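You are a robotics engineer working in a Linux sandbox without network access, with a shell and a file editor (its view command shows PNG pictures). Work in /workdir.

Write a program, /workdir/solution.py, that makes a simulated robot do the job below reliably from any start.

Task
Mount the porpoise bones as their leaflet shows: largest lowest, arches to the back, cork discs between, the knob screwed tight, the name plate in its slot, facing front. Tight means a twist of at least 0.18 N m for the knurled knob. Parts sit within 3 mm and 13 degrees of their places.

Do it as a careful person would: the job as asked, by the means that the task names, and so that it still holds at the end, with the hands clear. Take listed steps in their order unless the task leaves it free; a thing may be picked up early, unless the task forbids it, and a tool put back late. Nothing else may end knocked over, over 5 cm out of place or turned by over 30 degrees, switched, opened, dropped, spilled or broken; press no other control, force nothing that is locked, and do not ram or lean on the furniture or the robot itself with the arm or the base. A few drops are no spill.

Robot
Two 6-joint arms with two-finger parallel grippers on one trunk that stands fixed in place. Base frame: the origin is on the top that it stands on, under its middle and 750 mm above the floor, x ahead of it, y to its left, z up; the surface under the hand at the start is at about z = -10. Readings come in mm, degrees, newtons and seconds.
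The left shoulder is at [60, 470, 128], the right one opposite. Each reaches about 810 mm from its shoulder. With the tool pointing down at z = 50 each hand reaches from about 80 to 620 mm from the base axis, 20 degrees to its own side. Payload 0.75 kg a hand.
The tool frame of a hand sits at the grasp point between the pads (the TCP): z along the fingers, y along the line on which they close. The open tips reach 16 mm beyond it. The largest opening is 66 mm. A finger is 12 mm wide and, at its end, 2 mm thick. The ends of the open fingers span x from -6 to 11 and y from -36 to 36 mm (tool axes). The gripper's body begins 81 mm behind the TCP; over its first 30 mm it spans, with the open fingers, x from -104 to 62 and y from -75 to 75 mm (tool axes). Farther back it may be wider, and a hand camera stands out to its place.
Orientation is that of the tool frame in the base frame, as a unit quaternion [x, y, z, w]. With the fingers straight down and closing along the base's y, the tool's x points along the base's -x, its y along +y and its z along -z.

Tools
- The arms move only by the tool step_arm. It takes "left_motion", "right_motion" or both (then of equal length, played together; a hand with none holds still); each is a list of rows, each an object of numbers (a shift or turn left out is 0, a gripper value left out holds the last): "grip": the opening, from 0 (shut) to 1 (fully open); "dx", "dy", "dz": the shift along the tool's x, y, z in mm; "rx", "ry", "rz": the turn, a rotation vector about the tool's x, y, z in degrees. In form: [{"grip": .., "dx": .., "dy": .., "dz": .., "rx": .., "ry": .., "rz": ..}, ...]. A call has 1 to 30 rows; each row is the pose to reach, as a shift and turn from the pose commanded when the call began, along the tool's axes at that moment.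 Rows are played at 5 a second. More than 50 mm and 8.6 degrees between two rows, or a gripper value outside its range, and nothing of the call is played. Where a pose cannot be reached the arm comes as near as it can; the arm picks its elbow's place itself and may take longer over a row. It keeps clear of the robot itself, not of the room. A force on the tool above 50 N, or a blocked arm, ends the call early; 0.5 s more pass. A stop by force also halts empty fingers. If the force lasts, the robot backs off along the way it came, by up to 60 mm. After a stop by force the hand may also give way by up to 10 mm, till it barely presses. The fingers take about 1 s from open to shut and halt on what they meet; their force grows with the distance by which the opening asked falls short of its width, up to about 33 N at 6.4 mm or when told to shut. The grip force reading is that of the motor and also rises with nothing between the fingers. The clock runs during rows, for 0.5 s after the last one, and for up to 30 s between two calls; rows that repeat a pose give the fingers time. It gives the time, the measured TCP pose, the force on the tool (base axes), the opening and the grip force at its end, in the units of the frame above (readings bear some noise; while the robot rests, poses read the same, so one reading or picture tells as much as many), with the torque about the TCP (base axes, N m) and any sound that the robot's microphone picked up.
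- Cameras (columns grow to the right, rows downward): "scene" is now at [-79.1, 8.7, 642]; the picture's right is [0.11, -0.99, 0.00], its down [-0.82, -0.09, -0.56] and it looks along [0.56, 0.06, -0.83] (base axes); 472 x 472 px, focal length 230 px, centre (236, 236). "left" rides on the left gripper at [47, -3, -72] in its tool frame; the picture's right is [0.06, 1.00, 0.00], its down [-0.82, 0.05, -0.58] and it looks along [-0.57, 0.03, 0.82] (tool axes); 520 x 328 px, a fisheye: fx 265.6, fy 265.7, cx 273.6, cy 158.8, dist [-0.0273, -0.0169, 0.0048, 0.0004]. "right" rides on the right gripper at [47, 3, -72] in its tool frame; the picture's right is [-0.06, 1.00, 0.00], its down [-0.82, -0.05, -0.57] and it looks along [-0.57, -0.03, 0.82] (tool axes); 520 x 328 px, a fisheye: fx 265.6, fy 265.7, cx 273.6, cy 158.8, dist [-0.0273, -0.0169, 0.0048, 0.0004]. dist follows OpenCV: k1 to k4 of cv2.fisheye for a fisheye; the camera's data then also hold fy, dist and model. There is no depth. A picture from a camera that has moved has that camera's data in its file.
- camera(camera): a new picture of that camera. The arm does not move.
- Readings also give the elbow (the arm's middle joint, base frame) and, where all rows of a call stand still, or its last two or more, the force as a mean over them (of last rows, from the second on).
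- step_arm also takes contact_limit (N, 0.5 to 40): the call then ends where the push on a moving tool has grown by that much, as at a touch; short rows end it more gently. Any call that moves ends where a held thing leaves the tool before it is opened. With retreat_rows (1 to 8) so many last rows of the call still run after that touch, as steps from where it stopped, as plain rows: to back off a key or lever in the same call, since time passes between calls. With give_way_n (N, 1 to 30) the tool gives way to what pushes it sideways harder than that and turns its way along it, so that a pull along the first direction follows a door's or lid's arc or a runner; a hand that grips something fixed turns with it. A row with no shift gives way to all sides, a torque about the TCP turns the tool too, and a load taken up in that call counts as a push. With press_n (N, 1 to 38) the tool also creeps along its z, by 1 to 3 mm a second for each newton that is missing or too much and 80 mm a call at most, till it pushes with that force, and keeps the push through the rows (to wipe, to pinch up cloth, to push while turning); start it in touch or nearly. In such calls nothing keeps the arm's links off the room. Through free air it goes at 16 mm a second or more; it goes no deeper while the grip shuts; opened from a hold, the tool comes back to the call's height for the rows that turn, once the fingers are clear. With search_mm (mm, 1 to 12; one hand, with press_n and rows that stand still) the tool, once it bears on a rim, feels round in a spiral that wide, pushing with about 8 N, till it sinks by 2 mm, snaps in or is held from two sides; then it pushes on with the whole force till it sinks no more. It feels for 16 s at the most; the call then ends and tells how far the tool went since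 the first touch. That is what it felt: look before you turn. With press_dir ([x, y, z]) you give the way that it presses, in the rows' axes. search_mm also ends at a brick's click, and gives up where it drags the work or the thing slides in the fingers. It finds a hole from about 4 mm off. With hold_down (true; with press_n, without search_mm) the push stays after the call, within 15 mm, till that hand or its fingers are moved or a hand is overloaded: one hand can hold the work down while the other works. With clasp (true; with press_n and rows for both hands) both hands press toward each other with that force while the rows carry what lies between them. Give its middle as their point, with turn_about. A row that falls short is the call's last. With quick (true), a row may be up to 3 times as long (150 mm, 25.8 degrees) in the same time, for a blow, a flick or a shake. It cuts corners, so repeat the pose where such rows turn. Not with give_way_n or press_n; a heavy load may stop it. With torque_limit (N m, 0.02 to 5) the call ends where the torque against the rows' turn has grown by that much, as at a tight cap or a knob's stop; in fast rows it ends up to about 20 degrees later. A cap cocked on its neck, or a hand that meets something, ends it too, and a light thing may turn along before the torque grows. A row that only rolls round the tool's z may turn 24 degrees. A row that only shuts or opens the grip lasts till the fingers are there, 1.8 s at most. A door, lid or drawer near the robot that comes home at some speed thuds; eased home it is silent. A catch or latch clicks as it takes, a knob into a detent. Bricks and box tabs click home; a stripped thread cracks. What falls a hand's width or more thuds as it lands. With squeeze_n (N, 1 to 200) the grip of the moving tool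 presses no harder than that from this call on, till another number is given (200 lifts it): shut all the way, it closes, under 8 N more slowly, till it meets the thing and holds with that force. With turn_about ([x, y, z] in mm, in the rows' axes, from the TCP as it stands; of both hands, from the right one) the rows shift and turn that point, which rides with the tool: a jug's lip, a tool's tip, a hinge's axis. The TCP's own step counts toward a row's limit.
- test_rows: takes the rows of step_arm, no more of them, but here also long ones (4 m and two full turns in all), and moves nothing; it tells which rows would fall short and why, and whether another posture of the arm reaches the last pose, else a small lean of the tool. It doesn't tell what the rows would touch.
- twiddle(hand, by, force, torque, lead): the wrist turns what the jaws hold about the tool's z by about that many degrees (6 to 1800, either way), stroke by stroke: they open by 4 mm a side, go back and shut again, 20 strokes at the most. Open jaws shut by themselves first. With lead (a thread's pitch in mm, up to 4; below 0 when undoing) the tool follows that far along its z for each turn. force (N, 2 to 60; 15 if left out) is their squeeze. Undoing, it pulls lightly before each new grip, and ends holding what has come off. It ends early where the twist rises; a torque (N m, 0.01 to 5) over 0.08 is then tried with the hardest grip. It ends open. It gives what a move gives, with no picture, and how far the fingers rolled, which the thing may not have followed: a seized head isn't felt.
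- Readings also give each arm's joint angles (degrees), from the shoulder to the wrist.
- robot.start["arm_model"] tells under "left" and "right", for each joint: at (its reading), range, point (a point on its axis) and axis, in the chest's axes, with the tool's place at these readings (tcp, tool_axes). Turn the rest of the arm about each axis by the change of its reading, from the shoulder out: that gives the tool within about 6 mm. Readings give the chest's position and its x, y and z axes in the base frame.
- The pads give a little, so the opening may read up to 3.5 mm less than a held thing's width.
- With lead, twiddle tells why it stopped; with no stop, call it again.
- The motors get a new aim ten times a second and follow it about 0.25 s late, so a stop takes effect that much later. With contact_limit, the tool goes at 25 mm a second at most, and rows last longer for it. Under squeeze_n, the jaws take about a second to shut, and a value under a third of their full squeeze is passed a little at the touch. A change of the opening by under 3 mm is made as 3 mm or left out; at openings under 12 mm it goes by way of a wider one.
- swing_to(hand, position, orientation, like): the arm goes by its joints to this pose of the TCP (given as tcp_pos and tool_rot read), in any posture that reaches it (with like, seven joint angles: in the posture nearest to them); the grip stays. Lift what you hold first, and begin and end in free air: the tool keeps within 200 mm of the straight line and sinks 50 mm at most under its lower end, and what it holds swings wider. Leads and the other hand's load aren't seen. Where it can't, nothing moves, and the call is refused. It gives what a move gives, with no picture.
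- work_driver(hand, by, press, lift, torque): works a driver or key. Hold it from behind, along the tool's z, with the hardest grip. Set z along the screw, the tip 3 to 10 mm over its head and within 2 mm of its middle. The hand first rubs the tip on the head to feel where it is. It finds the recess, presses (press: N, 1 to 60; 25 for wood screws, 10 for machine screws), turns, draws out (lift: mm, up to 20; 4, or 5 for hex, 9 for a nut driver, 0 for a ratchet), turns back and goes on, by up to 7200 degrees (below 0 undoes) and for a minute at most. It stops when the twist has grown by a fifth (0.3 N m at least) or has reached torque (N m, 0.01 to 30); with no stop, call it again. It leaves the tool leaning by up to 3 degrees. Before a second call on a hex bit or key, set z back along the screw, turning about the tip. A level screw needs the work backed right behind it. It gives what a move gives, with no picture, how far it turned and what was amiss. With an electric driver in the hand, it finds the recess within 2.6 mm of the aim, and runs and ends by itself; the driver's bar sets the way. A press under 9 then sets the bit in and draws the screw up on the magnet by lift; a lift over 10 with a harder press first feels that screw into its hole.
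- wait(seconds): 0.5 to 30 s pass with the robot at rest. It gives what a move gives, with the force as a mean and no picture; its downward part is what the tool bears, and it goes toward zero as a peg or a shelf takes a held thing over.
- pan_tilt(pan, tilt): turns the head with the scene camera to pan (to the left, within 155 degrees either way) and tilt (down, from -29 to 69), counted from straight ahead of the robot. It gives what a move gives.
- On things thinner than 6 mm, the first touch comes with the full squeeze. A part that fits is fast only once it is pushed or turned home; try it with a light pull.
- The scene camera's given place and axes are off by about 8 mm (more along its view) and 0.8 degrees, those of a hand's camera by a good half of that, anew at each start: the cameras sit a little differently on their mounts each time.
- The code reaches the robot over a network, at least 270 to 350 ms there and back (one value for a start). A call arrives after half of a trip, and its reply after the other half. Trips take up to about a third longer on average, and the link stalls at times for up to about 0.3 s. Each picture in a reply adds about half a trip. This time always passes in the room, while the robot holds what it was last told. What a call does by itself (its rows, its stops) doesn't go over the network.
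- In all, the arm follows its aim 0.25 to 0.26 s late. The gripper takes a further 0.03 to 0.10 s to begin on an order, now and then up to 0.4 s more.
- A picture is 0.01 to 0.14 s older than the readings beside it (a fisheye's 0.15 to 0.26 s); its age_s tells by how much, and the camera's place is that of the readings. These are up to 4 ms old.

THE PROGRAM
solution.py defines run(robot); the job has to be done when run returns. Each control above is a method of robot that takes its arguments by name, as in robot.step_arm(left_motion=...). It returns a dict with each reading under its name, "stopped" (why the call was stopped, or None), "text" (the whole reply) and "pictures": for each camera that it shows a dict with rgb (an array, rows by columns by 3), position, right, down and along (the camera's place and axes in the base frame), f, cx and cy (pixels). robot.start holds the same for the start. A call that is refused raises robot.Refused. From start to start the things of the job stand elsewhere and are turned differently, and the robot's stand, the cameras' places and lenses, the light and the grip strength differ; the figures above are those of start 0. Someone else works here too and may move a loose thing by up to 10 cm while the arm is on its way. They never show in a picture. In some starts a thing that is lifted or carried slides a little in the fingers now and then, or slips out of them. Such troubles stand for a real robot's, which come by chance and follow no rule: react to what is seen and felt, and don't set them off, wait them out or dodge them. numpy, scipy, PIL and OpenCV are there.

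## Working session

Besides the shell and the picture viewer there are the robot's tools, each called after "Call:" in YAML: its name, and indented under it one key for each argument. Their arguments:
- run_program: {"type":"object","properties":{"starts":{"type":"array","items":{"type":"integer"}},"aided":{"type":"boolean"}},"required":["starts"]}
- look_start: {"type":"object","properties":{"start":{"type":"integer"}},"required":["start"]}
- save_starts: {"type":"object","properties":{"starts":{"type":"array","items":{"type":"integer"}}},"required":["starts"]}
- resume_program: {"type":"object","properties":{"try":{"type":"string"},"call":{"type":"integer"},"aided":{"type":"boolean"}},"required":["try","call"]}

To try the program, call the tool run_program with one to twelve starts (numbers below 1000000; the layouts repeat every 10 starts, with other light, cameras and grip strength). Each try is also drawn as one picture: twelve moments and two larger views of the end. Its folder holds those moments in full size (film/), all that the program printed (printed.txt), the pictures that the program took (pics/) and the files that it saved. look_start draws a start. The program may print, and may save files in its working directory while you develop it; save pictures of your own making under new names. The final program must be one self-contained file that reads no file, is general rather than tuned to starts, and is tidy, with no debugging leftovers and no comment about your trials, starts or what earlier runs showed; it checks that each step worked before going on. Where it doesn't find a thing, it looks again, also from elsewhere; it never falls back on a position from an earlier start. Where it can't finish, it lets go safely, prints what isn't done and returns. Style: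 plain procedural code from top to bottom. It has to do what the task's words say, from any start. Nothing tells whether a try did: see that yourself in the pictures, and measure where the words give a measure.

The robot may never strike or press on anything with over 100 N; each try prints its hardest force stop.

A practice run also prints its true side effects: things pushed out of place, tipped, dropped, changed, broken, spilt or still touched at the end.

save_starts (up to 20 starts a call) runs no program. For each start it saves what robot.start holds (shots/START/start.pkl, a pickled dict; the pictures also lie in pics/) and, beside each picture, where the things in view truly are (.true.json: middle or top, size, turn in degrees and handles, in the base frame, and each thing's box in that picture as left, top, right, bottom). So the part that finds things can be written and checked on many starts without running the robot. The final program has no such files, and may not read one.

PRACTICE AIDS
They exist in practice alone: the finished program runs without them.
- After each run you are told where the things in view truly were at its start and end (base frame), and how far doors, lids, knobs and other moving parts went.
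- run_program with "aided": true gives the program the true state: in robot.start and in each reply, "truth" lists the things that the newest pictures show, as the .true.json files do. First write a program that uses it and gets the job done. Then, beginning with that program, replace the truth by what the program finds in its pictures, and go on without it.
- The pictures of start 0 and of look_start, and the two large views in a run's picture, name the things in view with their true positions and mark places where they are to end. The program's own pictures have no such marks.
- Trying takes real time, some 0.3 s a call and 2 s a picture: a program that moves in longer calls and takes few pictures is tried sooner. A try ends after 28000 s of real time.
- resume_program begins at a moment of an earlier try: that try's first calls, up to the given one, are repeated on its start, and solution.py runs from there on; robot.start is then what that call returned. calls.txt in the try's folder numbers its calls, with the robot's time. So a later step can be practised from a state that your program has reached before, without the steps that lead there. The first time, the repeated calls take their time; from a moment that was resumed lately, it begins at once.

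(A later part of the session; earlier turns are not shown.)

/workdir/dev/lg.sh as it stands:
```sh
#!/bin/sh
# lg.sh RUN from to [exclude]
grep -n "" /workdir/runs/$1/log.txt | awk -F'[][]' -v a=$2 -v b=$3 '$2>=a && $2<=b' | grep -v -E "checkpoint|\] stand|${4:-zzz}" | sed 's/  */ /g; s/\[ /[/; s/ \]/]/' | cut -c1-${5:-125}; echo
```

```bash
cd /workdir; cat dev/parts/65_things.py dev/parts/90_run.py
```

```text
# ---------------------------------------------------------------- the things of the job

def new_thing(name, placed, points, **more):
    thing = {"name": name, "pose": placed, "points": points, "up": UP, "grasps tried": [], **more}
    world["things"].append(thing)
    return thing


def new_stand(placed, scale):
    block = grid(np.linspace(-62, 52, 15), np.linspace(-60, 60, 15), [0])
    foot = np.vstack([grid([-66, 56], np.linspace(-63, 63, 15), [-12]),
                      grid(np.linspace(-66, 56, 15), [-63, 63], [-12])])
    holder = grid([-58, -50, -42], np.linspace(-41, 41, 12), [SLOT_TOP])
    rod = np.vstack([grid([-3.8, 3.8], [-3.8, 3.8], np.arange(12, ROD_TIP - 14, 4)),
                     ring(2, ROD_TIP - 6, 4), ring(2, ROD_TIP, 4), ring(13, COLLAR_TOP, 12)])
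    return new_thing("stand", placed, scale * np.vstack([block, foot, holder, rod]), shape=stand_edges,
                     sizes=np.array([scale, COLLAR_TOP * scale]))


def new_bone(placed, scale, rank):
    radius, height, span, spine = bone_sizes(scale, rank)
    wings = grid(np.array([-1, 0, 1]) * (7 - 0.47 * rank) * scale + 1,
                 np.linspace(radius, span, 8)[:, None] * [-1, 1], [8 * scale - height])
    back = grid(np.linspace(radius + 9, spine, 8), [0], scale * (0.82 * rank - np.array([10.2, 20.4])))
    arch = np.linspace([radius - 1, 8, 0], [radius + 11, 1, 0], 4) + UP * scale * (0.82 * rank - 13)
    points = [ring(radius, z) for z in (0, -height / 2, -height)] + [wings, back, arch, arch * [1, -1, 1]]
    return new_thing(f"bone {rank + 1}", placed, np.vstack(points), kind="bone", shape=bone_edges,
                     sizes=np.array([scale, rank]), width=2 * radius, height=height, depth=11 - 0.5 * rank)


def new_disc(placed, scale, number):
    return new_thing(f"cork disc {number}", placed, scale * np.vstack([ring(12.15, 0), ring(12.15, -4.8)]), kind="disc",
                     shape=disc_edges, sizes=np.array([scale]), width=24.3 * scale, height=4.8 * scale,
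                     depth=4.8 * scale + 2.5)


def new_knob(placed, scale):
    points = np.vstack([ring(12.13, 0), ring(12.13, -13.7), ring(7.5, -20, 12)])
    return new_thing("knob", placed, scale * points, kind="knob", shape=knob_edges, sizes=np.array([scale]),
                     width=24.3 * scale, height=20 * scale, depth=13 * scale)


def new_plate(placed, scale):
    return new_thing("name plate", placed, scale * grid([-2, 2], np.linspace(-32.8, 32.8, 12), [0, -13.5, -27]),
                     kind="plate", shape=plate_edges, sizes=np.array([scale, SLOT_TOP * scale, 1]), width=4 * scale,
                     height=27 * scale, depth=14 * scale)


def up_of(t):
    """The direction, along one of the pose's own axes, that points most nearly up."""
    return np.sign(t[2, :3]) * (np.arange(3) == np.abs(t[2, :3]).argmax())


def lean_of(t):
    return math.degrees(math.acos(min(1.0, t[2, :3] @ up_of(t))))


def righting(up):
    """The least turn that makes a direction point up."""
    return pose(turn=Rotation.align_vectors([UP], [up])[0].as_rotvec(degrees=True))


def levelled(t):
    return pose(t[:3, 3]) @ righting(t[:3, :3] @ up_of(t)) @ pose(-t[:3, 3]) @ t


def rests_level(part, placed):
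    """Whether the pose leans by no more than the pictures can tell for such a part."""
    return lean_of(placed) < {"bone": 2.6, "plate": 5}.get(part["kind"], 9)


def at_rest(part, up):
    """The part's pose on the board, over the base's origin, with its direction up pointing upward."""
    return raised(righting(up), world["floor"] - (part["points"] @ up).min())


def middle_of(part):
    return apply(part["pose"], part["points"].mean(0))


def on_rail(disc):
    height = disc["pose"][2, 3] - disc["height"] - world["floor"]
    return abs(height - RAIL_TOP * disc["sizes"][0]) < 4 and rests_level(disc, disc["pose"])


def in_a_slot(plate):
    """Whether the plate stands with its foot in the stand's slot or in that of its holder."""
    slots = [thing["pose"] for thing in world["things"] if thing["name"] == "holder"] + [in_slot(plate)]
    return up_of(plate["pose"])[2] > 0 and any(
        (np.abs(apply(inv(slot), middle_of(plate))[:2]) < [6, 30]).all() for slot in slots)


def looseness(part, placed, shift, lean, turn):
    """The spread for a fit from the pose placed; a round part shows no turn about its axis."""
    turns = np.where(up_of(placed), turn, lean) * [1, 1, part["kind"] not in ROUND]
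    return [shift] * 3 + turns.tolist()


def measure(part, views, shift, lean, turn, any_edge=0.0):
    """Correct a resting part's pose from the pictures; False if they do not show it there."""
    shape, sizes, placed = part["shape"], part["sizes"], part["pose"]
    any_edge = 0.4 if part["kind"] == "plate" else any_edge
    placed, _, share = fit(shape, placed, sizes, looseness(part, placed, shift, lean, turn), views,
                           search=int(np.clip(4 * shift, 4, 14)), any_edge=any_edge)
    if lean and rests_level(part, placed):
        placed, _, share = fit(shape, levelled(placed), sizes, looseness(part, placed, 0.7, 0, 1), views,
                               search=4, any_edge=any_edge)
    debug("measure", part["name"], len(views), gap(part["pose"], placed), share, views=views, placed=placed, thing=part)
    if share > 0.52:
        part["pose"] = placed
    return share > 0.52


def in_fingers(hand, part):
    """Whether the shut fingers stand as far apart as the part is wide."""
    return abs(arms[hand]["width"] - part["width"] + 1) < min(4, part["width"] / 2.2)


def measure_held(hand, view, shift=0.3):
    """Correct the place of the held part between the fingers."""
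    arm = arms[hand]
    part, fits = arm["held"], []
    for *slack, search in ((shift, shift, shift, 4), (2.5, 6, 5, 14)):
        spread = looseness(part, pose(), *slack)
        if part["kind"] == "plate":
            pinched = np.abs(part["in hand"][1, :3]).round()
            spread = np.maximum(0.3, np.append(1 - pinched, 1.5 * pinched) * spread)
        fits.append(fit(part["shape"], part["in hand"], part["sizes"], spread, [view], [arm["mount"]], search, 0.4))
    placed, _, share = fits[int(fits[1][2] > max(fits[0][2] + 0.1, 0.55))]
    debug("held", part["name"], gap(part["in hand"], placed), fits[0][2], fits[1][2], views=[view], placed=tool_pose(hand, view["q"]) @ placed, thing=part)
    if share < (0.25 if part["kind"] == "plate" else 0.45) or not in_fingers(hand, part):
        raise Trouble(f"the {part['name']} is not between the fingers as it should be")
    part["in hand"] = placed


def move_stand(placed):
    """Note that the stand, with all that it carries, is now at this pose."""
    stand = world["stand"]
    for part in world["mounted"]:
        part["pose"] = placed @ inv(stand["pose"]) @ part["pose"]
    stand["pose"] = placed


def measure_stand(views, shift=1.5, turn=1.5, any_edge=0.0):
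    """Follow the stand on the board; False if the pictures do not show it there."""
    stand = world["stand"]
    placed, _, share = fit(stand_edges, stand["pose"], stand["sizes"], [shift, shift, 0, 0, 0, turn], views,
                           search=int(np.clip(5 * shift, 4, 14)), any_edge=any_edge)
    debug("stand", gap(stand["pose"], placed), share, views=views, placed=placed, thing=stand)
    if share > 0.35:
        move_stand(placed)
    return share > 0.35


def is_free(hand, goal, opening, margin, points):
    """Whether the hand can stand at the goal with that much room round it."""
    q = posture(hand, goal)
    return q is not None and path_room(hand, q[None], points, opening)[0] >= margin


def peek(hand, point, stances):
    """A list with a picture of the point from the first free stance (heading, pitch, distance), if any.
    The headings change from retry to retry."""
    points, aside = obstacles(), (0, 0, 12, -12, 22, -22)[world["retries"] % 6]
    for yaw, pitch, distance in stances:
        goal = tool_at(point, yaw + aside, pitch) @ pose((0.25 * distance, 0, -distance))
        if is_free(hand, goal, arms[hand]["width"], 12, points) and free_way(hand, goal):
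            with suppress(OutOfReach):
                travel(hand, goal)
                return [look(hand)]
    return []


def natural(hand, point):
    """The heading at which the arm reaches a point most easily."""
    return heading(point - arms[hand]["point"][0])


def nearer_hand(point):
    """The hand on the point's side of the stand."""
    return HANDS[int(point[1] < on_rod(0)[1, 3] + 20)]


def on_rod(top, yaw=0.0):
    """The pose of a part on the rod with its top face at that height over the stand's block."""
    return world["stand"]["pose"] @ pose(UP * top, UP * yaw)


def near_rod(part, within=10):
    return part["pose"] is not None and np.linalg.norm((inv(on_rod(0)) @ part["pose"])[:2, 3]) < within


def tip_height():
    return ROD_TIP * world["stand"]["sizes"][0]


def yaw_of(tool):
    """The heading along which a tool points, or would point if it were pitched up."""
    return heading(tool[:3, 1]) - 90


def look_at_stand(hand, stances):
    """Pictures of the rod from stances given as height, heading toward the middle, pitch and distance."""
    yaw, views = heading(world["stand"]["pose"][:3, 0]), []
    for height, turn, pitch, distance in stances:
        views += peek(hand, on_rod(height)[:3, 3], [(yaw - SIDE[hand] * (turn + more), pitch, distance + far)
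                                                    for far in (0, 30, 60) for more in (0, 15, -15, 30, -30)])
    return views


def study_stand(views):
    """Measure the stand closely with both hands, from low down and from by the rod's tip."""
    stand, high = world["stand"], tip_height() - 20
    for hand in HANDS:
        make_way(hand)
        views = views + look_at_stand(hand, [(10, 20, 25, 110), (10, 80, 30, 110),
                                             (high, 80, 30, 60), (high, 25, 30, 60)])
    placed, _, share = fit(stand_edges, stand["pose"], stand["sizes"], [1, 1, 1, 0.2, 0.2, 0.5, 0.01], views, search=4)
    debug("study stand", gap(stand["pose"], placed), share)
    if share < 0.35:
        raise Trouble("the stand is not where it was")
    move_stand(placed)


# ---------------------------------------------------------------- the job

def free_hand(hand):
    """Set down what the hand still holds, open it and draw it back."""
    arm = arms[hand]
    part = arm["held"]
    if part and in_fingers(hand, part):
        placed = tool_pose(hand) @ part["in hand"]
        clear = on_rod(tip_height() + part["height"])[2, 3] - placed[2, 3] if near_rod(dict(part, pose=placed)) else 0
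        slide(hand, raised(tool_pose(hand), max(0, clear + 15)), 6)
        places = free_places(hand, part, inv(part["in hand"]))
        if not places:
            raise Trouble(f"there is no place to set the {part['name']} down")
        set_down(hand, places[0][1])
    elif np.linalg.norm(gap(tool_pose(hand), home(hand))[:3]) > 30:
        if part:
            part["pose"], arm["held"] = tool_pose(hand) @ part["in hand"], None
        set_opening(hand, arm["width"] + 12 * arm["shut"])
        draw_back(hand, 30)


def recover(part):
    """After a failed step, free the hands and see where the stand and the part are now; False if the part is lost."""
    for hand in HANDS:
        free_hand(hand)
    hand = nearer_hand((on_rod(0) if part["pose"] is None else part["pose"])[:3, 3])
    threaded = part["kind"] != "plate" and near_rod(part, 35)
    check_stand(hand)
    return (threaded and seat_on_rod(hand, part)) or search(hand, part)


def mount(part):
    """Mount one part, trying again after troubles; False if it cannot be done."""
    for attempt in range(10):
        world["retries"] = attempt
        try:
            if (attempt or part["pose"] is None) and not recover(part):
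                debug("LOST"); checkpoint("trouble")  # DEBUG
                print(f"{part['name']}: not found, or not lying so that it can be mounted")
                break
            checkpoint(part["name"])  # DEBUG
            {"knob": mount_knob, "plate": mount_plate}.get(part["kind"], mount_on_rod)(part)
            return True
        except Trouble as trouble:
            debug("TROUBLE", trouble); checkpoint("trouble")  # DEBUG
            if "forced" in str(trouble): continue  # DEBUG
            print(LOG["calls"], end=" ")  # DEBUG
            print(f"{part['name']}: {trouble}")
    return False


def finish():
    """Leave both hands empty and clear of the work."""
    for hand in HANDS:
        try:
            free_hand(hand)
            travel(hand, home(hand))
        except Trouble as trouble:
            print(trouble)


def run(robot):
    begin(robot)
    try:
        parts = survey()
    except Trouble as trouble:
        print(f"Nothing is mounted: {trouble}")
        return finish()
    undone = []
    for part in parts:
        world["parts"] = parts[[p["name"] for p in parts].index(part["name"]):]  # DEBUG
        if (undone and part["kind"] != "plate") or not mount(part):
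            undone.append(part["name"])
    finish()
    print("Not done: " + ", ".join(undone) if undone else "All parts are mounted.")
```

```bash
cd /workdir; cat dev/parts/67_find.py
```

```text
# ---------------------------------------------------------------- finding the things

CELL = 1.5                                                           # mm per pixel of a bird's-eye map
MAP_X, MAP_Y = np.arange(30, 640, CELL), np.arange(-500, 500, CELL)


def surface_points(views, matches):
    """Where the matched rays meet, for those that meet well and have neighbours."""
    cameras = np.array([camera_of(view) for view in views])[matches[:, :2].astype(int)]
    a, b = (np.einsum("nij,nj->ni", cameras[:, k, :3, :3], matches[:, 2 + 3 * k:5 + 3 * k]) for k in (0, 1))
    base, normal = cameras[:, 1, :3, 3] - cameras[:, 0, :3, 3], np.cross(a, b)
    sine = np.linalg.norm(normal, axis=1) + 1e-9
    reach = (np.cross(base, b) * normal).sum(1) / sine ** 2
    good = (sine > 0.2) & (reach > 100) & (np.abs((base * normal).sum(1)) / sine < 0.004 * reach)
    points = (cameras[:, 0, :3, 3] + reach[:, None] * a)[good]
    points = points[(points[:, 0] > 100) & (points[:, 0] < 800) & (np.abs(points[:, 1]) < 450) & (points[:, 2] > -50)]
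    return points[cKDTree(points).query(points, 3)[0][:, 2] < 12]


def leaflet_points(points):
    """Points all over the leaflet's face: the largest steep plane that rises from the board."""
    points, rng, best = points[points[:, 2] > world["floor"] + 40], np.random.default_rng(0), []
    for _ in range(300 if len(points) > 20 else 0):
        a, b, c = points[rng.choice(len(points), 3, replace=False)]
        normal = unit(np.cross(b - a, c - a) + 1e-9)
        near = points[np.abs((points - a) @ normal) < 4]
        if abs(normal[2]) < 0.6 and len(near) > len(best):
            best = near
    if len(best) < 20:
        return points
    middle = best.mean(0)
    normal = np.linalg.svd(best - middle, full_matrices=False)[2][2]
    across = unit(np.cross(UP, normal))
    slope = np.cross(normal, across) / np.cross(normal, across)[2]
    first, last = np.percentile((best - middle) @ across, [0.5, 99.5])
    spots = grid(np.arange(first - 45, last + 55, 12), np.arange(world["floor"], best[:, 2].max() + 25, 12), [0])
    return middle + spots[:, :1] * across + (spots[:, 1:2] - middle[2]) * slope


def birds_eye(views, xs, height):
    """A strip of the level plane at that height as most of the steep pictures show it."""
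    points, layers = grid(xs, MAP_Y, [height]).astype(np.float32).reshape(len(xs), -1, 3), []
    count = np.zeros(points.shape[:2], int)
    for view in views:
        camera = camera_of(view)
        sight = points - camera[:3, 3].astype(np.float32)
        uv = pixels(view, sight @ camera[:3, :3].astype(np.float32))
        shown = (sample(clear_part(view), uv, cv2.INTER_NEAREST) > 0) & (
            np.hypot(sight[..., 0], sight[..., 1]) < -1.1 * sight[..., 2])
        layers.append(np.where(shown[..., None], sample(view["rgb"], uv), 255).astype(np.uint8))
        count += shown
    return np.take_along_axis(np.sort(layers, 0), (np.maximum(count - 1, 0) // 2)[None, ..., None], 0)[0]


def edge_maps(maps, level, contrast):
    """How plainly the bird's-eye map at a level shows an edge of that contrast, for every 30 degrees."""
    if level not in maps:
        maps[level] = np.vstack([birds_eye(maps["views"], xs, level) for xs in np.array_split(MAP_X, 8)])
    slope = np.array(np.gradient(cv2.GaussianBlur(maps[level] @ np.float32(contrast), (0, 0), 0.9)))
    size = np.hypot(*slope) + 1e-6
    slope *= np.cbrt(100 * size / (size + 3)) / size
    return [np.pad(cv2.pow(np.maximum(x * slope[0] + y * slope[1], 0), 3).astype(np.uint8), 80)
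            for x, y, _ in np.float32(flat(np.arange(0, 360, 30)))]


def likely_places(maps, shape, sizes, rest, yaws, count):
    """The scores and poses at which the shape, shifted and turned on the level from the pose rest, suits the maps."""
    edges = moved(shape(np.array(sizes), apply(inv(rest), [1, 1, 2000])), rest)
    edges = edges[(edges[:, 9] > 0.3) & (np.abs(edges[:, 5] - edges[:, 2]) < 0.5 + 0.3 * np.linalg.norm(
        edges[:, 3:5] - edges[:, :2], axis=1)) & (edges[:, 2] < 100)]
    sorts = [(round(edge[2] / 5) * 5, tuple(edge[6:9])) for edge in edges]
    plainness = {sort: edge_maps(maps, *sort) for sort in set(sorts)}
    best = np.zeros((len(MAP_X), len(MAP_Y)), np.uint16)
    best_yaw = np.zeros(best.shape)
    for yaw in yaws:
        a, b = (apply(pose(turn=UP * yaw), edges[:, k:k + 3]) for k in (0, 3))
        left = unit(np.cross(UP, b - a))
        cells = np.round(((a + b) / 2 - left * edges[:, 10:]) / CELL).astype(int) + 80
        score = np.zeros_like(best)
        for (i, j, _), sort, normal in zip(cells, sorts, left):
            score += plainness[sort][round(heading(normal) / 30) % 12][i:i + len(MAP_X), j:j + len(MAP_Y)]
        best_yaw[score > best], best = yaw, np.maximum(best, score)
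    peaks = np.argwhere(best == ndimage.maximum_filter(best, 15))
    peaks = peaks[np.argsort(best[tuple(peaks.T)])[::-1][:count]]
    return [(best[i, j] / len(edges), pose((MAP_X[i], MAP_Y[j], 0), UP * best_yaw[i, j]) @ rest) for i, j in peaks]


def views_on(views, point, count=14):
    """The nearest pictures that show the point from above."""
    ranked = []
    for view in views:
        camera = camera_of(view)
        uv = pixels(view, apply(inv(camera), point + ring(15, 0, 6)))
        sight = camera[:3, 3] - point
        if sample(clear_part(view), uv[None], cv2.INTER_NEAREST).all() and unit(sight)[2] > 0.5:
            ranked.append((np.linalg.norm(sight), view))
    return [view for _, view in sorted(ranked, key=lambda pair: pair[0])[:count]]


def find_stand(maps, scales, tops, hidden):
    """The stand's pose and scale, or None if the maps do not show it."""
    guesses = [(score, placed, scale) for scale in scales for top in tops
               for score, placed in likely_places(maps, stand_edges, [scale, 0], pose(UP * top), range(-40, 41, 4), 2)]
    fits = [fit(stand_edges, placed, np.array([scale, hidden]), [2.5, 2.5, 4, 0, 0, 2, 0.03 * (len(scales) > 1)],
                views_on(maps["views"], placed[:3, 3], 20))
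            for _, placed, scale in sorted(guesses, key=lambda guess: -guess[0])[:3]]
    placed, sizes, share = max(fits, key=lambda found: found[2])
    debug("find stand", placed[:3, 3], sizes[0], share)
    return (placed, sizes[0]) if share > 0.45 else None


def ways_to_lie(part):
    """The poses in which the part can rest, each with the turns that look different."""
    upright, on_side = at_rest(part, UP), at_rest(part, np.array([1, 0, 0]))
    if part["kind"] == "bone":
        return [(raised(upright, -1.5), range(0, 360, 8))]
    if part["kind"] == "plate":
        return [(rest, range(-90, 90, 5)) for rest in (upright, raised(on_side, 2), at_rest(part, np.array([0, 1, 0])))]
    ways = [(raised(upright, height * part["sizes"][0]), [0]) for height in (0, RAIL_TOP, -BOARD_TOP)]
    return ways + [(on_side, range(0, 360, 15)), (at_rest(part, -UP), [0])] * (part["kind"] == "knob")


def has_room(part, placed, others):
    """Whether the part can lie there without being in the stand's block or in the middle of one of the other parts."""
    middle = middle_of(dict(part, pose=placed))
    x, y, z = apply(inv(on_rod(0)), middle) / part["sizes"][0]
    top = SLOT_TOP if x < -42 and abs(y) < 40 else 0
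    in_stand = math.hypot(x, y) < 16 or (-66 < x < 56 and abs(y) < 64 and z < top)
    return not in_stand and all(np.linalg.norm(middle_of(other) - middle) > 16 for other in others)


def find_part(part, maps, last=(), caution=0.11):
    """Find a part on the bird's-eye maps or at its last pose; False if it does not show.
    The plate, whose outline other things have too, has to fit better by the share caution."""
    kind, shape, sizes = part["kind"], part["shape"], part["sizes"]
    others = [other for other in world["things"] if "kind" in other and other is not part and other["pose"] is not None]
    guesses = [guess for rest, yaws in ways_to_lie(part) for guess in [
        guess for guess in likely_places(maps, shape, sizes, rest, yaws, 20) if has_room(part, guess[1], others)][:5]]
    best, part["pose"] = 0.55 + caution * (kind == "plate"), None
    for placed in [*last, *(guess for _, guess in sorted(guesses, key=lambda guess: -guess[0]))]:
        views = views_on(maps["views"], placed[:3, 3])
        for lean, ranks in ((9, 0), (4, 0.6)):
            spread = looseness(part, placed, 2.5, lean, 5) + [0, ranks] * (kind == "bone")
            placed, found, share = fit(shape, placed, sizes, spread, views, any_edge=0.4 * (kind == "plate"))
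        LOG.setdefault("tried", []).append((part["name"], placed, share))  # DEBUG
        if share > best and abs(found[-1] - sizes[-1]) < 0.45 and has_room(part, placed, others):
            best, part["pose"] = share, levelled(placed) if rests_level(part, placed) else placed
        if best > (0.7 if kind in ("bone", "disc") else 0.85):
            break
    part["read"] = False
    debug("find", part["name"], best, *([] if part["pose"] is None else [part["pose"][:3, 3], heading(part["pose"][:3, 0]), up_of(part["pose"]), lean_of(part["pose"])]))
    return part["pose"] is not None


# Where the left hand takes its pictures of the whole board: x, y, z, heading toward the middle, pitch.
OUTLOOKS = [(150, 330, 270, 0, -10), (280, 330, 260, 10, -10), (400, 350, 285, 80, 0), (300, 200, 275, 20, 0),
            (230, 90, 275, 0, 0), (140, 140, 275, 20, -5), (180, 160, 280, 100, 10), (220, 120, 290, 70, 35),
            (280, 80, 300, 45, 35), (210, 40, 290, 10, 15), (200, 280, 280, 45, 20), (200, 250, 230, 60, 50),
            (160, 230, 220, -20, 25), (160, 260, 130, 10, 30), (190, 280, 130, 45, 35), (280, 300, 130, 80, 30),
            (250, 280, 130, 120, 0), (250, 280, 130, 50, 0), (250, 280, 130, -20, 0), (160, 260, 200, 0, -15)]


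def sweep_board(turn):
    """Pictures of the whole board by both hands, with their headings changed by turn."""
    views = []
    for hand in HANDS:
        make_way(hand)
        set_opening(hand, FULL_OPENING)
        for x, y, z, yaw, pitch in OUTLOOKS:
            goal = tool_at((x, SIDE[hand] * y, z), -SIDE[hand] * (yaw + turn), pitch)
            if is_free(hand, goal, FULL_OPENING, 15, obstacles()) and free_way(hand, goal):
                travel(hand, goal)
                views.append(look(hand))
    return views


def upturned_bone(part, views):
    """Whether the part is a bone whose wings show at least as well near its upper face as near its lower one."""
    if part["kind"] != "bone":
        return False
    upright, upturned = (fit(shape, part["pose"], part["sizes"], [2, 2, 2, 5, 5, 8], views, search=12)[2]
                         for shape in (bone_edges, upturned_bone_edges))
    debug("upturned", upright, upturned)
    return upturned > upright - 0.03


def study(part):
    """Measure a part that has been found anew from close by and from three sides.
    False if it does not show, or if it is a bone that lies upside down."""
    place, views = middle_of(part), []
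    hand = nearer_hand(place)
    make_way(hand)
    for yaw in natural(hand, place) + np.array([-55, 0, 55]):
        views += peek(hand, place, [(yaw + more, pitch, far) for far in (70, 100, 140, 180)
                                    for pitch in (25, 10, -5) for more in (0, 20, -20)])
    if part["kind"] == "plate":
        part["sizes"][1] = SLOT_TOP * part["sizes"][0] * in_a_slot(part)
    return measure(part, views, 3, 8, 5) and measure(part, views, 1, 3, 2) and not upturned_bone(part, views)


def search(hand, part):
    """Look for a lost part round the place where it was last seen, then all over the board; False if in vain."""
    views, last = [], [] if part["pose"] is None else [part["pose"]]
    if part["kind"] == "plate":
        part["sizes"][1:] = 0
    set_opening(hand, FULL_OPENING)
    if last:
        place, part["pose"] = np.append(middle_of(part)[:2], world["floor"] + 10), None
        yaw = natural(hand, place)
        for ahead, aside, turn in ((0, 0, 0), (-50, 50, -40), (50, 50, -25), (70, 0, 0),
                                   (50, -50, 25), (-50, -50, 40), (-80, 0, 0)):
            views += peek(hand, place + ahead * flat(yaw) + aside * flat(yaw + 90),
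                          [(yaw + turn, pitch, far) for far in (130, 170, 220, 260) for pitch in (-10, 0, 10, 20)])
    for turn, caution in ((None, 0.11), (0, 0.08), (20, 0.02)):
        if turn is not None:
            views = sweep_board(turn)
        LOG.setdefault("searches", []).append((part["name"], views))  # DEBUG
        if views and find_part(part, {"views": views}, last, caution) and study(part):
            return True
        part["pose"] = None
    return False


def check_stand(hand):
    """See where the stand is now; if it has left its place, look for it all over the board."""
    stand = world["stand"]
    make_way(hand)
    set_opening(hand, FULL_OPENING)
    views = look_at_stand(hand, [(10, 20, 25, 130), (10, 80, 30, 130)])
    fits = [fit(stand_edges, on_rod(0, turn), stand["sizes"], [4, 4, 0, 0, 0, 4], views, search=18)
            for turn in (0, -10, -20, 10)]
    placed, _, share = max(fits, key=lambda found: found[2])
    if share > 0.4:
        move_stand(placed)
    if measure_stand(views, 1, 1):
        return
    for turn in (0, 20):
        views = sweep_board(turn)
        found = find_stand({"views": views}, stand["sizes"][:1], [stand["pose"][2, 3]], stand["sizes"][1])
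        if found:
            move_stand(found[0])
            return study_stand(views)
    raise Trouble("the stand was not found")


def note_rests(discs, plate):
    """Note the rail under the discs and the plate's holder, to keep clear of them."""
    scale = plate["sizes"][0]
    row = np.array([disc["pose"][:3, 3] for disc in discs if disc["pose"] is not None and on_rail(disc)])
    if len(row) > 1:
        along = np.linalg.svd(row - row.mean(0))[2][0]
        reach = (row - row.mean(0)) @ along
        new_thing("rail", pose(row.mean(0), UP * heading(along)),
                  grid(np.arange(reach.min() - 28, reach.max() + 30, 4), scale * np.array([-5.5, 5.5]), [-4.8 * scale]))
    if plate["pose"] is not None:
        new_thing("holder", plate["pose"], scale * grid([-8, 8], np.arange(-41, 42, 4), [-19]))


def survey():
    """Calibrate the arms and find all things. Returns the parts in the order of their mounting."""
    for hand in HANDS:
        follow(hand, [arms[hand]["q"] + [0, -6, 0, 0, 0, 0], posture(hand, home(hand))], 32)
    rest_here()
    views, found = [], None
    for turn in (0, 20, -20):
        fresh = sweep_board(turn)
        views += fresh
        LOG["survey"] = views  # DEBUG
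        matches, maps = matched_rays(views), {"views": fresh}
        calibrate(views, matches)
        found = find_stand(maps, (0.92, 0.98, 1.04, 1.10, 1.16), (10, 20, 30), 0)
        if found:
            break
    else:
        raise Trouble("the stand was not found")
    placed, scale = found
    world["stand"], world["floor"] = new_stand(placed, scale), placed[2, 3] + BOARD_TOP * scale
    new_thing("leaflet", pose(), leaflet_points(surface_points(views, matches)))
    bones = [new_bone(None, scale, rank) for rank in range(6)]
    discs = [new_disc(None, scale, number) for number in range(1, 6)]
    knob, plate = new_knob(None, scale), new_plate(None, scale)
    for part in bones + [knob] + discs + [plate]:
        find_part(part, maps)
    note_rests(discs, plate)
    study_stand(fresh)
    return bones[:1] + [part for pair in zip(discs, bones[1:]) for part in pair] + [knob, plate]
```

```bash
cd /workdir; dev/lg.sh 033_start105 794 930 "corner" 150; dev/lg.sh 033_start94 760 1200 zzz 150
```

```text
395:[803] measure name plate 2 [0.9 0.6 0.5 0.2 0. 0.6] 0.79
396:[803] plate [2.5 0.9 0.5 0.2 0. 0.3] plate(212,-37,21 y-83 t0) stand(259,-31,-3 y-83 t0)
397:[803] TROUBLE the name plate does not sit in its slot
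400:[826] find name plate 0.75 [205.7 -34.1 49.4] 7.43 [-0. 0. 1.] 0.00
401:[832] measure name plate 3 [0.3 -1.8 -0.6 0. -0. -0.2] 0.72
402:[832] measure name plate 3 [0. 0.1 -0. 0. -0. 0.] 0.72
405:[840] measure name plate 1 [4.5 3.1 -2.7 0. 0. 0.1] 0.73
406:[840] read [125.8 7.9 0. 0.]
407:[840] plan name plate 11.65 left []
408:[840] take name plate left -82.66 40.00
409:[846] measure name plate 2 [-2.2 -1.4 -2.6 -8.1 -6.9 -4.5] 0.61
410:[847] TROUBLE the left hand cannot reach its place
413:[870] find name plate 0.74 [206.2 -36.9 49.3] 7.33 [-0. -0. 1.] 0.00
414:[876] measure name plate 3 [-0.1 0.5 -0.3 0. -0. -0.1] 0.78
415:[876] measure name plate 3 [-0. -0. 0. 0. -0. -0.] 0.77
418:[884] measure name plate 1 [4.5 2.6 -2.6 -0. -0. -0.2] 0.72
419:[884] read [126.3 8.1 0. 0.]
420:[884] plan name plate 7.92 right []
421:[884] take name plate right -262.93 45.00
422:[889] measure name plate 2 [-0.2 -0.9 -7. -0. 0. 1.4] 0.68
423:[892] measure name plate 3 [0.2 0.1 -0.7 0. -0. 0.1] 0.62
424:[892] measure name plate 1 [0. 0. 0. 0. 0. 0.] 0.53
425:[903] before closing [5.6 1.8 1.9 -0.3 0.7 0.]
426:[906] held name plate [-0. 0.4 -0. 0.1 -0. 0.2] 0.58 0.50
427:[910] held name plate [0. 0.1 -0. -0. 0. 0.1] 0.65 0.66
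435:[928] measure name plate 2 [0.3 0. 0.7 0.2 0. 0.6] 0.54
436:[928] plate [-0.2 0.4 0.7 0.2 0. 0.6] plate(207,-35,29 y-81 t0) stand(259,-32,-3 y-82 t0)

387:[761] tight 18 [0.4 0.1 -0.4 -0.3 -0. 0.8] 0.32 knob(357,-60,199 y-84 t0) stand(352,-60,2 y-95 t0)
388:[762] tight 16 [0.4 0.1 -0.5 -0.2 0. 0.7] 0.33 knob(357,-60,199 y-86 t0) stand(352,-60,2 y-95 t0)
389:[764] tight 14 [0.4 0.3 -0.5 -0.1 -0. 1.] 0.30 knob(357,-60,199 y-88 t0) stand(352,-60,2 y-95 t0)
390:[765] tight 12 [0.4 0.3 -0.5 -0.2 -0.1 0.7] 0.32 knob(357,-60,199 y-90 t0) stand(352,-60,2 y-95 t0)
391:[767] tight 10 [0.3 0.3 -0.6 -0.1 -0. 0.7] 0.33 knob(357,-60,199 y-92 t0) stand(352,-60,2 y-95 t0)
395:[780] measure name plate 1 [0.3 0.5 -0.8 -0. 0. -0.2] 0.66
396:[780] read [84.4 7.3 0. 0.]
397:[780] plan name plate 2.75 left []
398:[780] take name plate left -93.52 40.00
399:[785] measure name plate 2 [0.1 -0.2 0.2 0. 0. -0.1] 0.82
400:[788] measure name plate 3 [0.1 -0.1 0.1 -0. 0. -0.] 0.86
401:[788] measure name plate 1 [0.1 -0.2 0.1 0. 0. 0.] 0.91
402:[790] before closing [0.6 0.2 -0.5 0.1 -0.2 -0.1]
403:[793] held name plate [-1.6 0.6 -0. -0. 1.4 0.3] 0.50 0.90
404:[797] held name plate [-0.3 -0. -0.4 0. -2.5 -0.] 0.77 0.90
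406:[801] corner [2.1 4.5 0.5] plate(303,-52,33 y-94 t14) stand(352,-60,2 y-95 t0)
407:[802] corner [0.2 5. -1.3] plate(301,-51,32 y-94 t14) stand(352,-60,2 y-95 t0)
408:[803] corner [-0.1 7. -7.9] plate(304,-50,26 y-95 t8) stand(352,-60,2 y-95 t0)
409:[804] corner [-0.4 -0.5 -8.2] plate(303,-57,26 y-95 t8) stand(352,-60,2 y-95 t0)
410:[805] corner [-0.1 -1.5 -8.] plate(303,-56,26 y-95 t0) stand(352,-60,2 y-95 t0)
412:[813] measure name plate 2 [1.3 -1.7 -1.3 -0.3 -0.3 -0.5] 0.81
413:[813] plate [1.3 -1.9 -1.3 -0.3 -0.3 -0.5] plate(304,-56,26 y-95 t0) stand(352,-60,2 y-95 t0)
414:[813] TROUBLE the name plate does not sit in its slot
417:[836] find name plate 0.74 [299.8 -55.1 55.7] -4.51 [0. 0. 1.] 5.07
418:[842] measure name plate 3 [0.1 0.2 -0.4 -0.5 5. -0.5] 0.87
419:[842] measure name plate 3 [-0. -0. 0. 0. 0. -0.] 0.88
422:[850] measure name plate 1 [2.4 0.8 -1. 0. -0. -0.4] 0.79
423:[850] read [112.3 5.9 0. 0.]
424:[850] plan name plate 1.80 left []
425:[850] take name plate left -95.39 40.00
426:[856] measure name plate 2 [-0.7 -0.2 -0.6 -0. -0. 0.3] 0.80
427:[859] measure name plate 3 [0.1 -0.1 -0. 0. -0. 0.] 0.82
428:[859] measure name plate 1 [0.1 -0.1 0.2 0. 0. 0.] 0.84
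429:[862] before closing [0.1 -0.1 0. 0.1 -0.2 -0.]
430:[865] held name plate [-0. 0.1 -0. 0. 0. 0.] 0.28 0.00
431:[869] held name plate [-0.3 0.4 -0.2 0.1 5.8 0.3] 0.65 0.88
433:[874] corner [3. 5.4 -0.3] plate(303,-53,34 y-94 t13) stand(352,-60,2 y-95 t0)
434:[875] corner [0.3 4.7 -0.9] plate(301,-54,34 y-95 t12) stand(352,-60,2 y-95 t0)
435:[876] corner [0. 6.3 -6.4] plate(304,-53,29 y-95 t5) stand(352,-60,2 y-95 t0)
436:[877] corner [0.8 2.2 -9.1] plate(304,-57,26 y-95 t5) stand(352,-60,2 y-95 t0)
437:[878] corner [0.1 1.2 -5.6] plate(303,-56,26 y-95 t3) stand(352,-60,2 y-95 t0)
439:[886] measure name plate 2 [1.6 -1.8 -1.7 -0.3 -0.3 0.] 0.81
440:[886] plate [1.7 -1.7 -1.7 -0.3 -0.3 0.1] plate(304,-56,26 y-95 t0) stand(352,-60,2 y-95 t0)
441:[886] TROUBLE the name plate does not sit in its slot
444:[909] find name plate 0.75 [299.9 -55. 55.3] -4.35 [0. 0. 1.] 10.39
445:[915] measure name plate 3 [0.2 -0.1 -0.1 0.2 10.4 -0.2] 0.72
446:[915] measure name plate 3 [0. 0. -0. 0. -0. -0.] 0.72
449:[923] measure name plate 1 [5.1 0.9 -2.6 0. 0. -0.1] 0.52
450:[923] TROUBLE the name plate is not where it was
453:[945] find name plate 0.73 [225. 130.7 33.4] -3.11 [-0. -0. 1.] 0.00
454:[952] measure name plate 3 [-5.6 -0.3 1.1 -0. -0. -0.1] 0.31
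455:[1035] find name plate 0.84 [301.3 -54.5 53.9] -4.76 [0. 0. 1.] 0.00
456:[1041] measure name plate 3 [-1.3 0.2 0.9 0.1 -8.7 1.] 0.86
457:[1041] measure name plate 3 [-0.1 -0. 0. -0.1 -0.6 0.] 0.83
460:[1049] measure name plate 1 [-0.8 -0.6 0.8 -0. -0. 0.2] 0.97
461:[1049] read [99.9 5.5 0. 0.]
462:[1049] plan name plate 3.60 left []
463:[1049] take name plate left -93.60 38.72
464:[1055] measure name plate 2 [2.2 0.7 -1.5 -0.9 -4.3 -1.4] 0.90
465:[1058] measure name plate 3 [0.3 -0.1 0. 0.1 -0.4 0.1] 0.86
466:[1058] measure name plate 1 [0.4 -0. 0.1 0. 0. 0.] 0.82
467:[1062] before closing [-0.1 0.2 -0.4 0. 0. -0.2]
468:[1064] stop left stopped in row 8 (left hand): the held thing left the tool; the commanded pose is now the measured one [0.01, -0.05, 0.04] [-0.3,
469:[1066] TROUBLE stopped in row 8 (left hand): the held thing left the tool
472:[1158] find stand [350.5 -55.9 25.7] 1.06 0.53
473:[1176] study stand [0.4 0.1 -0.3 -0.1 0.2 -0.2] 0.50
474:[1191] find name plate 0.66
```

```bash
cd /workdir; grep -n "def plate_edges" -A32 dev/parts/57_shapes.py; grep -n "def stand_edges" -A26 dev/parts/57_shapes.py; cat dev/parts/00_head.py; for d in runs/0[23][0-9]_start*; do [ -f $d/log.txt ] && grep -H "\] plate \[" $d/log.txt | sed 's/runs.//; s/.log.txt//; s/  */ /g'; done | tail -60 | cut -c1-150
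```

```text
94:def plate_edges(sizes, eye):
95-    """The second size is how much of the plate's foot a holder hides, the third the worth of that holder's edges."""
96-    half = sizes[0] * np.array([2, 32.8, 13.5])
97-    parts = []
98-    for face in pose(-half * UP, [(0, 0, 0), (180, 0, 0), (90, 0, 0), (-90, 0, 0), (0, 90, 0), (0, -90, 0)]):
99-        (x, y, z), (u, v, w) = np.abs(half @ face[:3, :3]), (eye - face[:3, 3]) @ face[:3, :3]
100-        seen = (w > z) * (1 - 0.7 * np.array([u < -x, v < -y, u > x, v > y]))
101-        parts.append(moved(oblong(-x, x, -y, y, z, (2 + int(y / 3), 2 + int(x / 3)), WARM, seen, 0.07), face))
102-    edges = np.vstack(parts)
103-    edges[:, 9] *= edges[:, [2, 5]].min(1) > sizes[1] - 2 * half[2] - 0.1
104-    return np.vstack([edges, holder_edges(0, -2 * half[2], sizes[0], eye, WARM, sizes[2])])
105-
106-
107-def stand_edges(sizes, eye):
108-    """The origin is on the rod's axis, level with the top of the wooden block.
109-    The second size is the height up to which parts hide the rod."""
110-    scale, hidden = sizes
111-    eye, tip = eye / scale, ROD_TIP
112-    facing = (eye[0] < -62, eye[1] < -60, eye[0] > 52, eye[1] > 60)
113-    parts = [oblong(-61.2, 51.5, -59, 59, -0.5, (14, 14), WARM, [not f for f in facing]),
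114-             oblong(-62.2, 52.3, -59.9, 59.9, -12, (14, 14), WARM, facing), holder_edges(SLOT_X, 0, 1, eye, LIGHT),
115-             oblong(SLOT_X - 2.07, SLOT_X + 2.07, -33.2, 33.2, SLOT_TOP, (12, 2), -LIGHT)]
116-    heights = np.linspace(15, tip - 17, 36)
117-    parts += [tube(heights[:, None] * UP, 3.78 * np.abs(unit(eye[:2])).sum(), WARM, heights[:-1] > hidden / scale),
118-              tube(np.linspace(tip - 10, tip - 1.5, 5)[:, None] * UP, 2.2, WARM, hidden / scale < tip),
119-              rim(2.2, tip - 1, eye, WARM, -1, -0.2 if hidden / scale < tip else -1, 1, 6)]
120-    edges = np.vstack(parts)
121-    edges[:, [0, 1, 2, 3, 4, 5, 10]] *= scale
122-    return edges
123-
124-
107:def stand_edges(sizes, eye):
108-    """The origin is on the rod's axis, level with the top of the wooden block.
109-    The second size is the height up to which parts hide the rod."""
110-    scale, hidden = sizes
111-    eye, tip = eye / scale, ROD_TIP
112-    facing = (eye[0] < -62, eye[1] < -60, eye[0] > 52, eye[1] > 60)
113-    parts = [oblong(-61.2, 51.5, -59, 59, -0.5, (14, 14), WARM, [not f for f in facing]),
114-             oblong(-62.2, 52.3, -59.9, 59.9, -12, (14, 14), WARM, facing), holder_edges(SLOT_X, 0, 1, eye, LIGHT),
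115-             oblong(SLOT_X - 2.07, SLOT_X + 2.07, -33.2, 33.2, SLOT_TOP, (12, 2), -LIGHT)]
116-    heights = np.linspace(15, tip - 17, 36)
117-    parts += [tube(heights[:, None] * UP, 3.78 * np.abs(unit(eye[:2])).sum(), WARM, heights[:-1] > hidden / scale),
118-              tube(np.linspace(tip - 10, tip - 1.5, 5)[:, None] * UP, 2.2, WARM, hidden / scale < tip),
119-              rim(2.2, tip - 1, eye, WARM, -1, -0.2 if hidden / scale < tip else -1, 1, 6)]
120-    edges = np.vstack(parts)
121-    edges[:, [0, 1, 2, 3, 4, 5, 10]] *= scale
122-    return edges
123-
124-
"""Mount the porpoise tail: six bones with cork discs between them, the knob, the name plate.

Lengths are in mm, angles in degrees, poses are 4 x 4 matrices in the base frame.
"""
import math
from contextlib import suppress

import cv2
import numpy as np
from scipy import ndimage
from scipy.spatial import cKDTree
from scipy.spatial.transform import Rotation

HANDS = ("left", "right")
SIDE = {"left": 1, "right": -1}
JOINTS = [0, 1, 3, 4, 5, 6]
UP = np.array([0.0, 0.0, 1.0])
FULL_OPENING = 66.0
STIFFNESS = np.array([32, 225, 220, 55, 70, 10])   # of the joints, in N m per radian

# The stand at scale 1, from the middle of its wooden block's top face.
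ROD_TIP, COLLAR_TOP, SLOT_X, SLOT_TOP, BOARD_TOP = 177.0, 9.1, -50.4, 8.2, -22.0
RAIL_TOP = 9.0   # the rail that the discs lie on, over the board

ROUND = ("disc", "knob")   # the kinds of part that look the same from all sides

# The twist on the knob as read at the wrist, in N m: the least that counts (the 0.18 asked for and the
# joint's friction), and the one, with a margin, at which the hand stops turning.
LEAST_TWIST, FINAL_TWIST = 0.23, 0.32

arms = {}    # per hand: joint model, calibration, last command and last readings
world = {}   # the robot and what is known of the things on the board


class Trouble(Exception):
    """A step did not work out; the message tells why."""


class OutOfReach(Trouble):
    """The arm fell short of one of the poses asked for."""

022_start42:[790] plate [ 0.4 -0.3 0.1 -0. 0.1 0.3] plate(345,-33,23 y-90 t0) stand(390,-32,1 y-90 t0)
023_start43:[846] plate [ 0.4 1.2 0.1 -0.2 -0.4 -0.1] plate(235,-51,21 y-91 t0) stand(278,-52,0 y-91 t0)
025_start50:[704] plate [ 0.4 1.2 -0. -0.1 -0.3 0.2] plate(274,25,18 y-88 t0) stand(320,27,-4 y-88 t0)
025_start51:[732] plate [-0.2 1.5 0.7 0.1 0.2 -0.8] plate(210,-50,24 y-95 t0) stand(256,-55,1 y-95 t0)
025_start52:[746] plate [ 0.1 -0.1 0.3 0.1 0.1 0.5] plate(346,-34,23 y-89 t0) stand(391,-34,1 y-89 t0)
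025_start53:[693] plate [-0.2 0. 0.5 -0.2 -0.6 0.4] plate(236,-50,21 y-89 t0) stand(280,-49,0 y-90 t0)
025_start54:[737] plate [ 0.4 0.5 -0.3 -0.4 -0.2 -0.2] plate(304,-54,26 y-96 t0) stand(352,-59,2 y-96 t0)
025_start55:[906] plate [ 0.9 -1.1 -0.4 0.2 -0. -0.6] plate(212,-40,21 y-83 t0) stand(259,-35,-3 y-83 t0)
025_start56:[678] plate [ 0.3 -1.6 0.2 0.5 -0.2 0.2] plate(268,-90,23 y-94 t0) stand(318,-94,-1 y-94 t0)
025_start57:[687] plate [ 0. -0.3 0. 0.2 -0.1 -0.1] plate(218,-22,26 y-92 t0) stand(262,-23,5 y-92 t0)
025_start58:[884] plate [ 0.1 -1.4 0.7 0.2 0.1 -0.4] plate(288,-95,27 y-96 t0) stand(338,-100,2 y-95 t0)
025_start59:[796] plate [ 0.5 1.9 -0.1 0. 0.4 0.5] plate(286,-43,21 y-83 t0) stand(336,-38,-3 y-84 t0)
028_start60:[1322] plate [ 1. -1.1 -0.6 -0. -0. 0.1] plate(275,29,18 y-87 t0) stand(321,31,-4 y-87 t0)
028_start61:[1273] plate [ 0.3 -1.3 -0.1 0.1 0.3 -0.1] plate(212,-53,24 y-92 t0) stand(259,-54,1 y-92 t0)
028_start66:[2198] plate [ 0.4 1.5 -1.4 0.6 -0.2 -0.8] plate(267,-92,23 y-92 t0) stand(316,-93,-1 y-92 t0)
028_start68:[2153] plate [-0.3 0.1 0.6 0.2 0.1 0.2] plate(289,-95,27 y-94 t0) stand(339,-99,2 y-95 t0)
030_start70:[949] plate [-0.4 -0.7 1. -0. -0.2 0.4] plate(274,24,18 y-86 t0) stand(320,27,-4 y-87 t0)
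030_start74:[742] plate [ 0.1 0.4 -0.1 -0.3 -0.3 -0.5] plate(305,-52,26 y-97 t0) stand(353,-58,2 y-96 t0)
030_start76:[799] plate [ 0.7 -1.1 0.2 0.5 -0.1 0.3] plate(267,-94,23 y-92 t0) stand(317,-96,-1 y-92 t0)
030_start79:[862] plate [-0.6 -0.9 1.1 0. 0.5 -0.2] plate(287,-43,21 y-84 t0) stand(337,-38,-3 y-84 t0)
031_start63:[790] plate [ 0.6 0.8 0.1 -0.2 -0.5 0.6] plate(237,-50,21 y-90 t0) stand(281,-50,0 y-90 t0)
031_start79:[788] plate [-0.2 -0.3 0.4 0. 0.5 -0.1] plate(286,-43,21 y-84 t0) stand(337,-38,-3 y-84 t0)
032_start80:[784] plate [ 0.6 1.5 -0.1 -0. -0.2 0.4] plate(271,28,18 y-86 t0) stand(316,31,-4 y-86 t0)
032_start81:[661] plate [-0.5 -0.4 1.4 -0. 0.3 0.1] plate(209,-53,24 y-94 t0) stand(255,-56,1 y-94 t0)
032_start82:[1100] plate [ 0.3 1.6 -0.6 0.1 -0. -0.8] plate(345,-34,23 y-90 t0) stand(390,-34,1 y-90 t0)
032_start83:[827] plate [ 0.5 0.9 0.1 -0.1 -0.4 0.4] plate(238,-47,21 y-91 t0) stand(282,-47,0 y-91 t0)
032_start84:[781] plate [-0.2 0.2 -0.3 -0.3 -0.2 -0.1] plate(304,-52,26 y-96 t0) stand(352,-57,2 y-96 t0)
032_start85:[431] plate [-0.2 -1. 1. 0.2 0.1 0.3] plate(211,-36,21 y-83 t0) stand(257,-30,-3 y-83 t0)
032_start86:[753] plate [ 1.5 -1.7 -0.2 0.5 -0.2 -0. ] plate(268,-91,23 y-93 t0) stand(317,-94,-1 y-93 t0)
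032_start87:[720] plate [-0.2 -0.5 0.2 0.1 -0.1 -0.3] plate(220,-23,26 y-92 t0) stand(264,-24,5 y-92 t0)
032_start88:[882] plate [-0.5 -0.1 1.3 0.2 0.1 0.2] plate(287,-96,27 y-94 t0) stand(337,-100,2 y-94 t0)
032_start90:[723] plate [-0.2 0.8 0.3 0.1 -0.2 0.1] plate(279,25,18 y-90 t0) stand(325,25,-4 y-90 t0)
032_start96:[731] plate [ 0.1 -0.6 0.6 0.7 -0.3 0.5] plate(267,-85,23 y-93 t0) stand(317,-88,-1 y-93 t0)
033_start100:[808] plate [ 0.7 1.2 -0.1 0. -0.2 0.1] plate(277,24,18 y-86 t0) stand(322,28,-4 y-86 t0)
033_start105:[803] plate [2.5 0.9 0.5 0.2 0. 0.3] plate(212,-37,21 y-83 t0) stand(259,-31,-3 y-83 t0)
033_start105:[928] plate [-0.2 0.4 0.7 0.2 0. 0.6] plate(207,-35,29 y-81 t0) stand(259,-32,-3 y-82 t0)
033_start106:[692] plate [ 0.4 -1.5 0.3 0.5 -0.1 0.2] plate(267,-92,23 y-93 t0) stand(316,-95,-1 y-93 t0)
033_start89:[768] plate [-0.2 0.1 0.8 0. 0.4 0.2] plate(287,-43,21 y-84 t0) stand(337,-38,-3 y-84 t0)
033_start91:[654] plate [-0.2 -0.2 1.2 -0. 0.2 0.3] plate(211,-53,24 y-92 t0) stand(258,-55,1 y-93 t0)
033_start92:[781] plate [ 0.4 0. -0.1 0.1 0. 0.3] plate(345,-34,23 y-90 t0) stand(390,-33,1 y-90 t0)
033_start93:[730] plate [ 0.2 1.4 0.2 -0.3 -0.4 -0. ] plate(236,-50,21 y-90 t0) stand(280,-50,0 y-90 t0)
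033_start94:[813] plate [ 1.3 -1.9 -1.3 -0.3 -0.3 -0.5] plate(304,-56,26 y-95 t0) stand(352,-60,2 y-95 t0)
033_start94:[886] plate [ 1.7 -1.7 -1.7 -0.3 -0.3 0.1] plate(304,-56,26 y-95 t0) stand(352,-60,2 y-95 t0)
033_start95:[891] plate [ 0.6 -0. 0.2 0.1 -0. 0. ] plate(211,-38,21 y-83 t0) stand(258,-31,-3 y-83 t0)
033_start97:[734] plate [ 0.3 1.4 -0.5 0.2 -0.2 -1.4] plate(220,-23,26 y-92 t0) stand(264,-24,5 y-92 t0)
033_start98:[859] plate [-0.1 -1.7 0.8 0.2 0.1 0. ] plate(287,-96,27 y-95 t0) stand(338,-100,2 y-95 t0)
033_start99:[702] plate [0.2 0.2 0.7 0. 0.3 0.3] plate(287,-43,21 y-84 t0) stand(337,-38,-3 y-84 t0)
```

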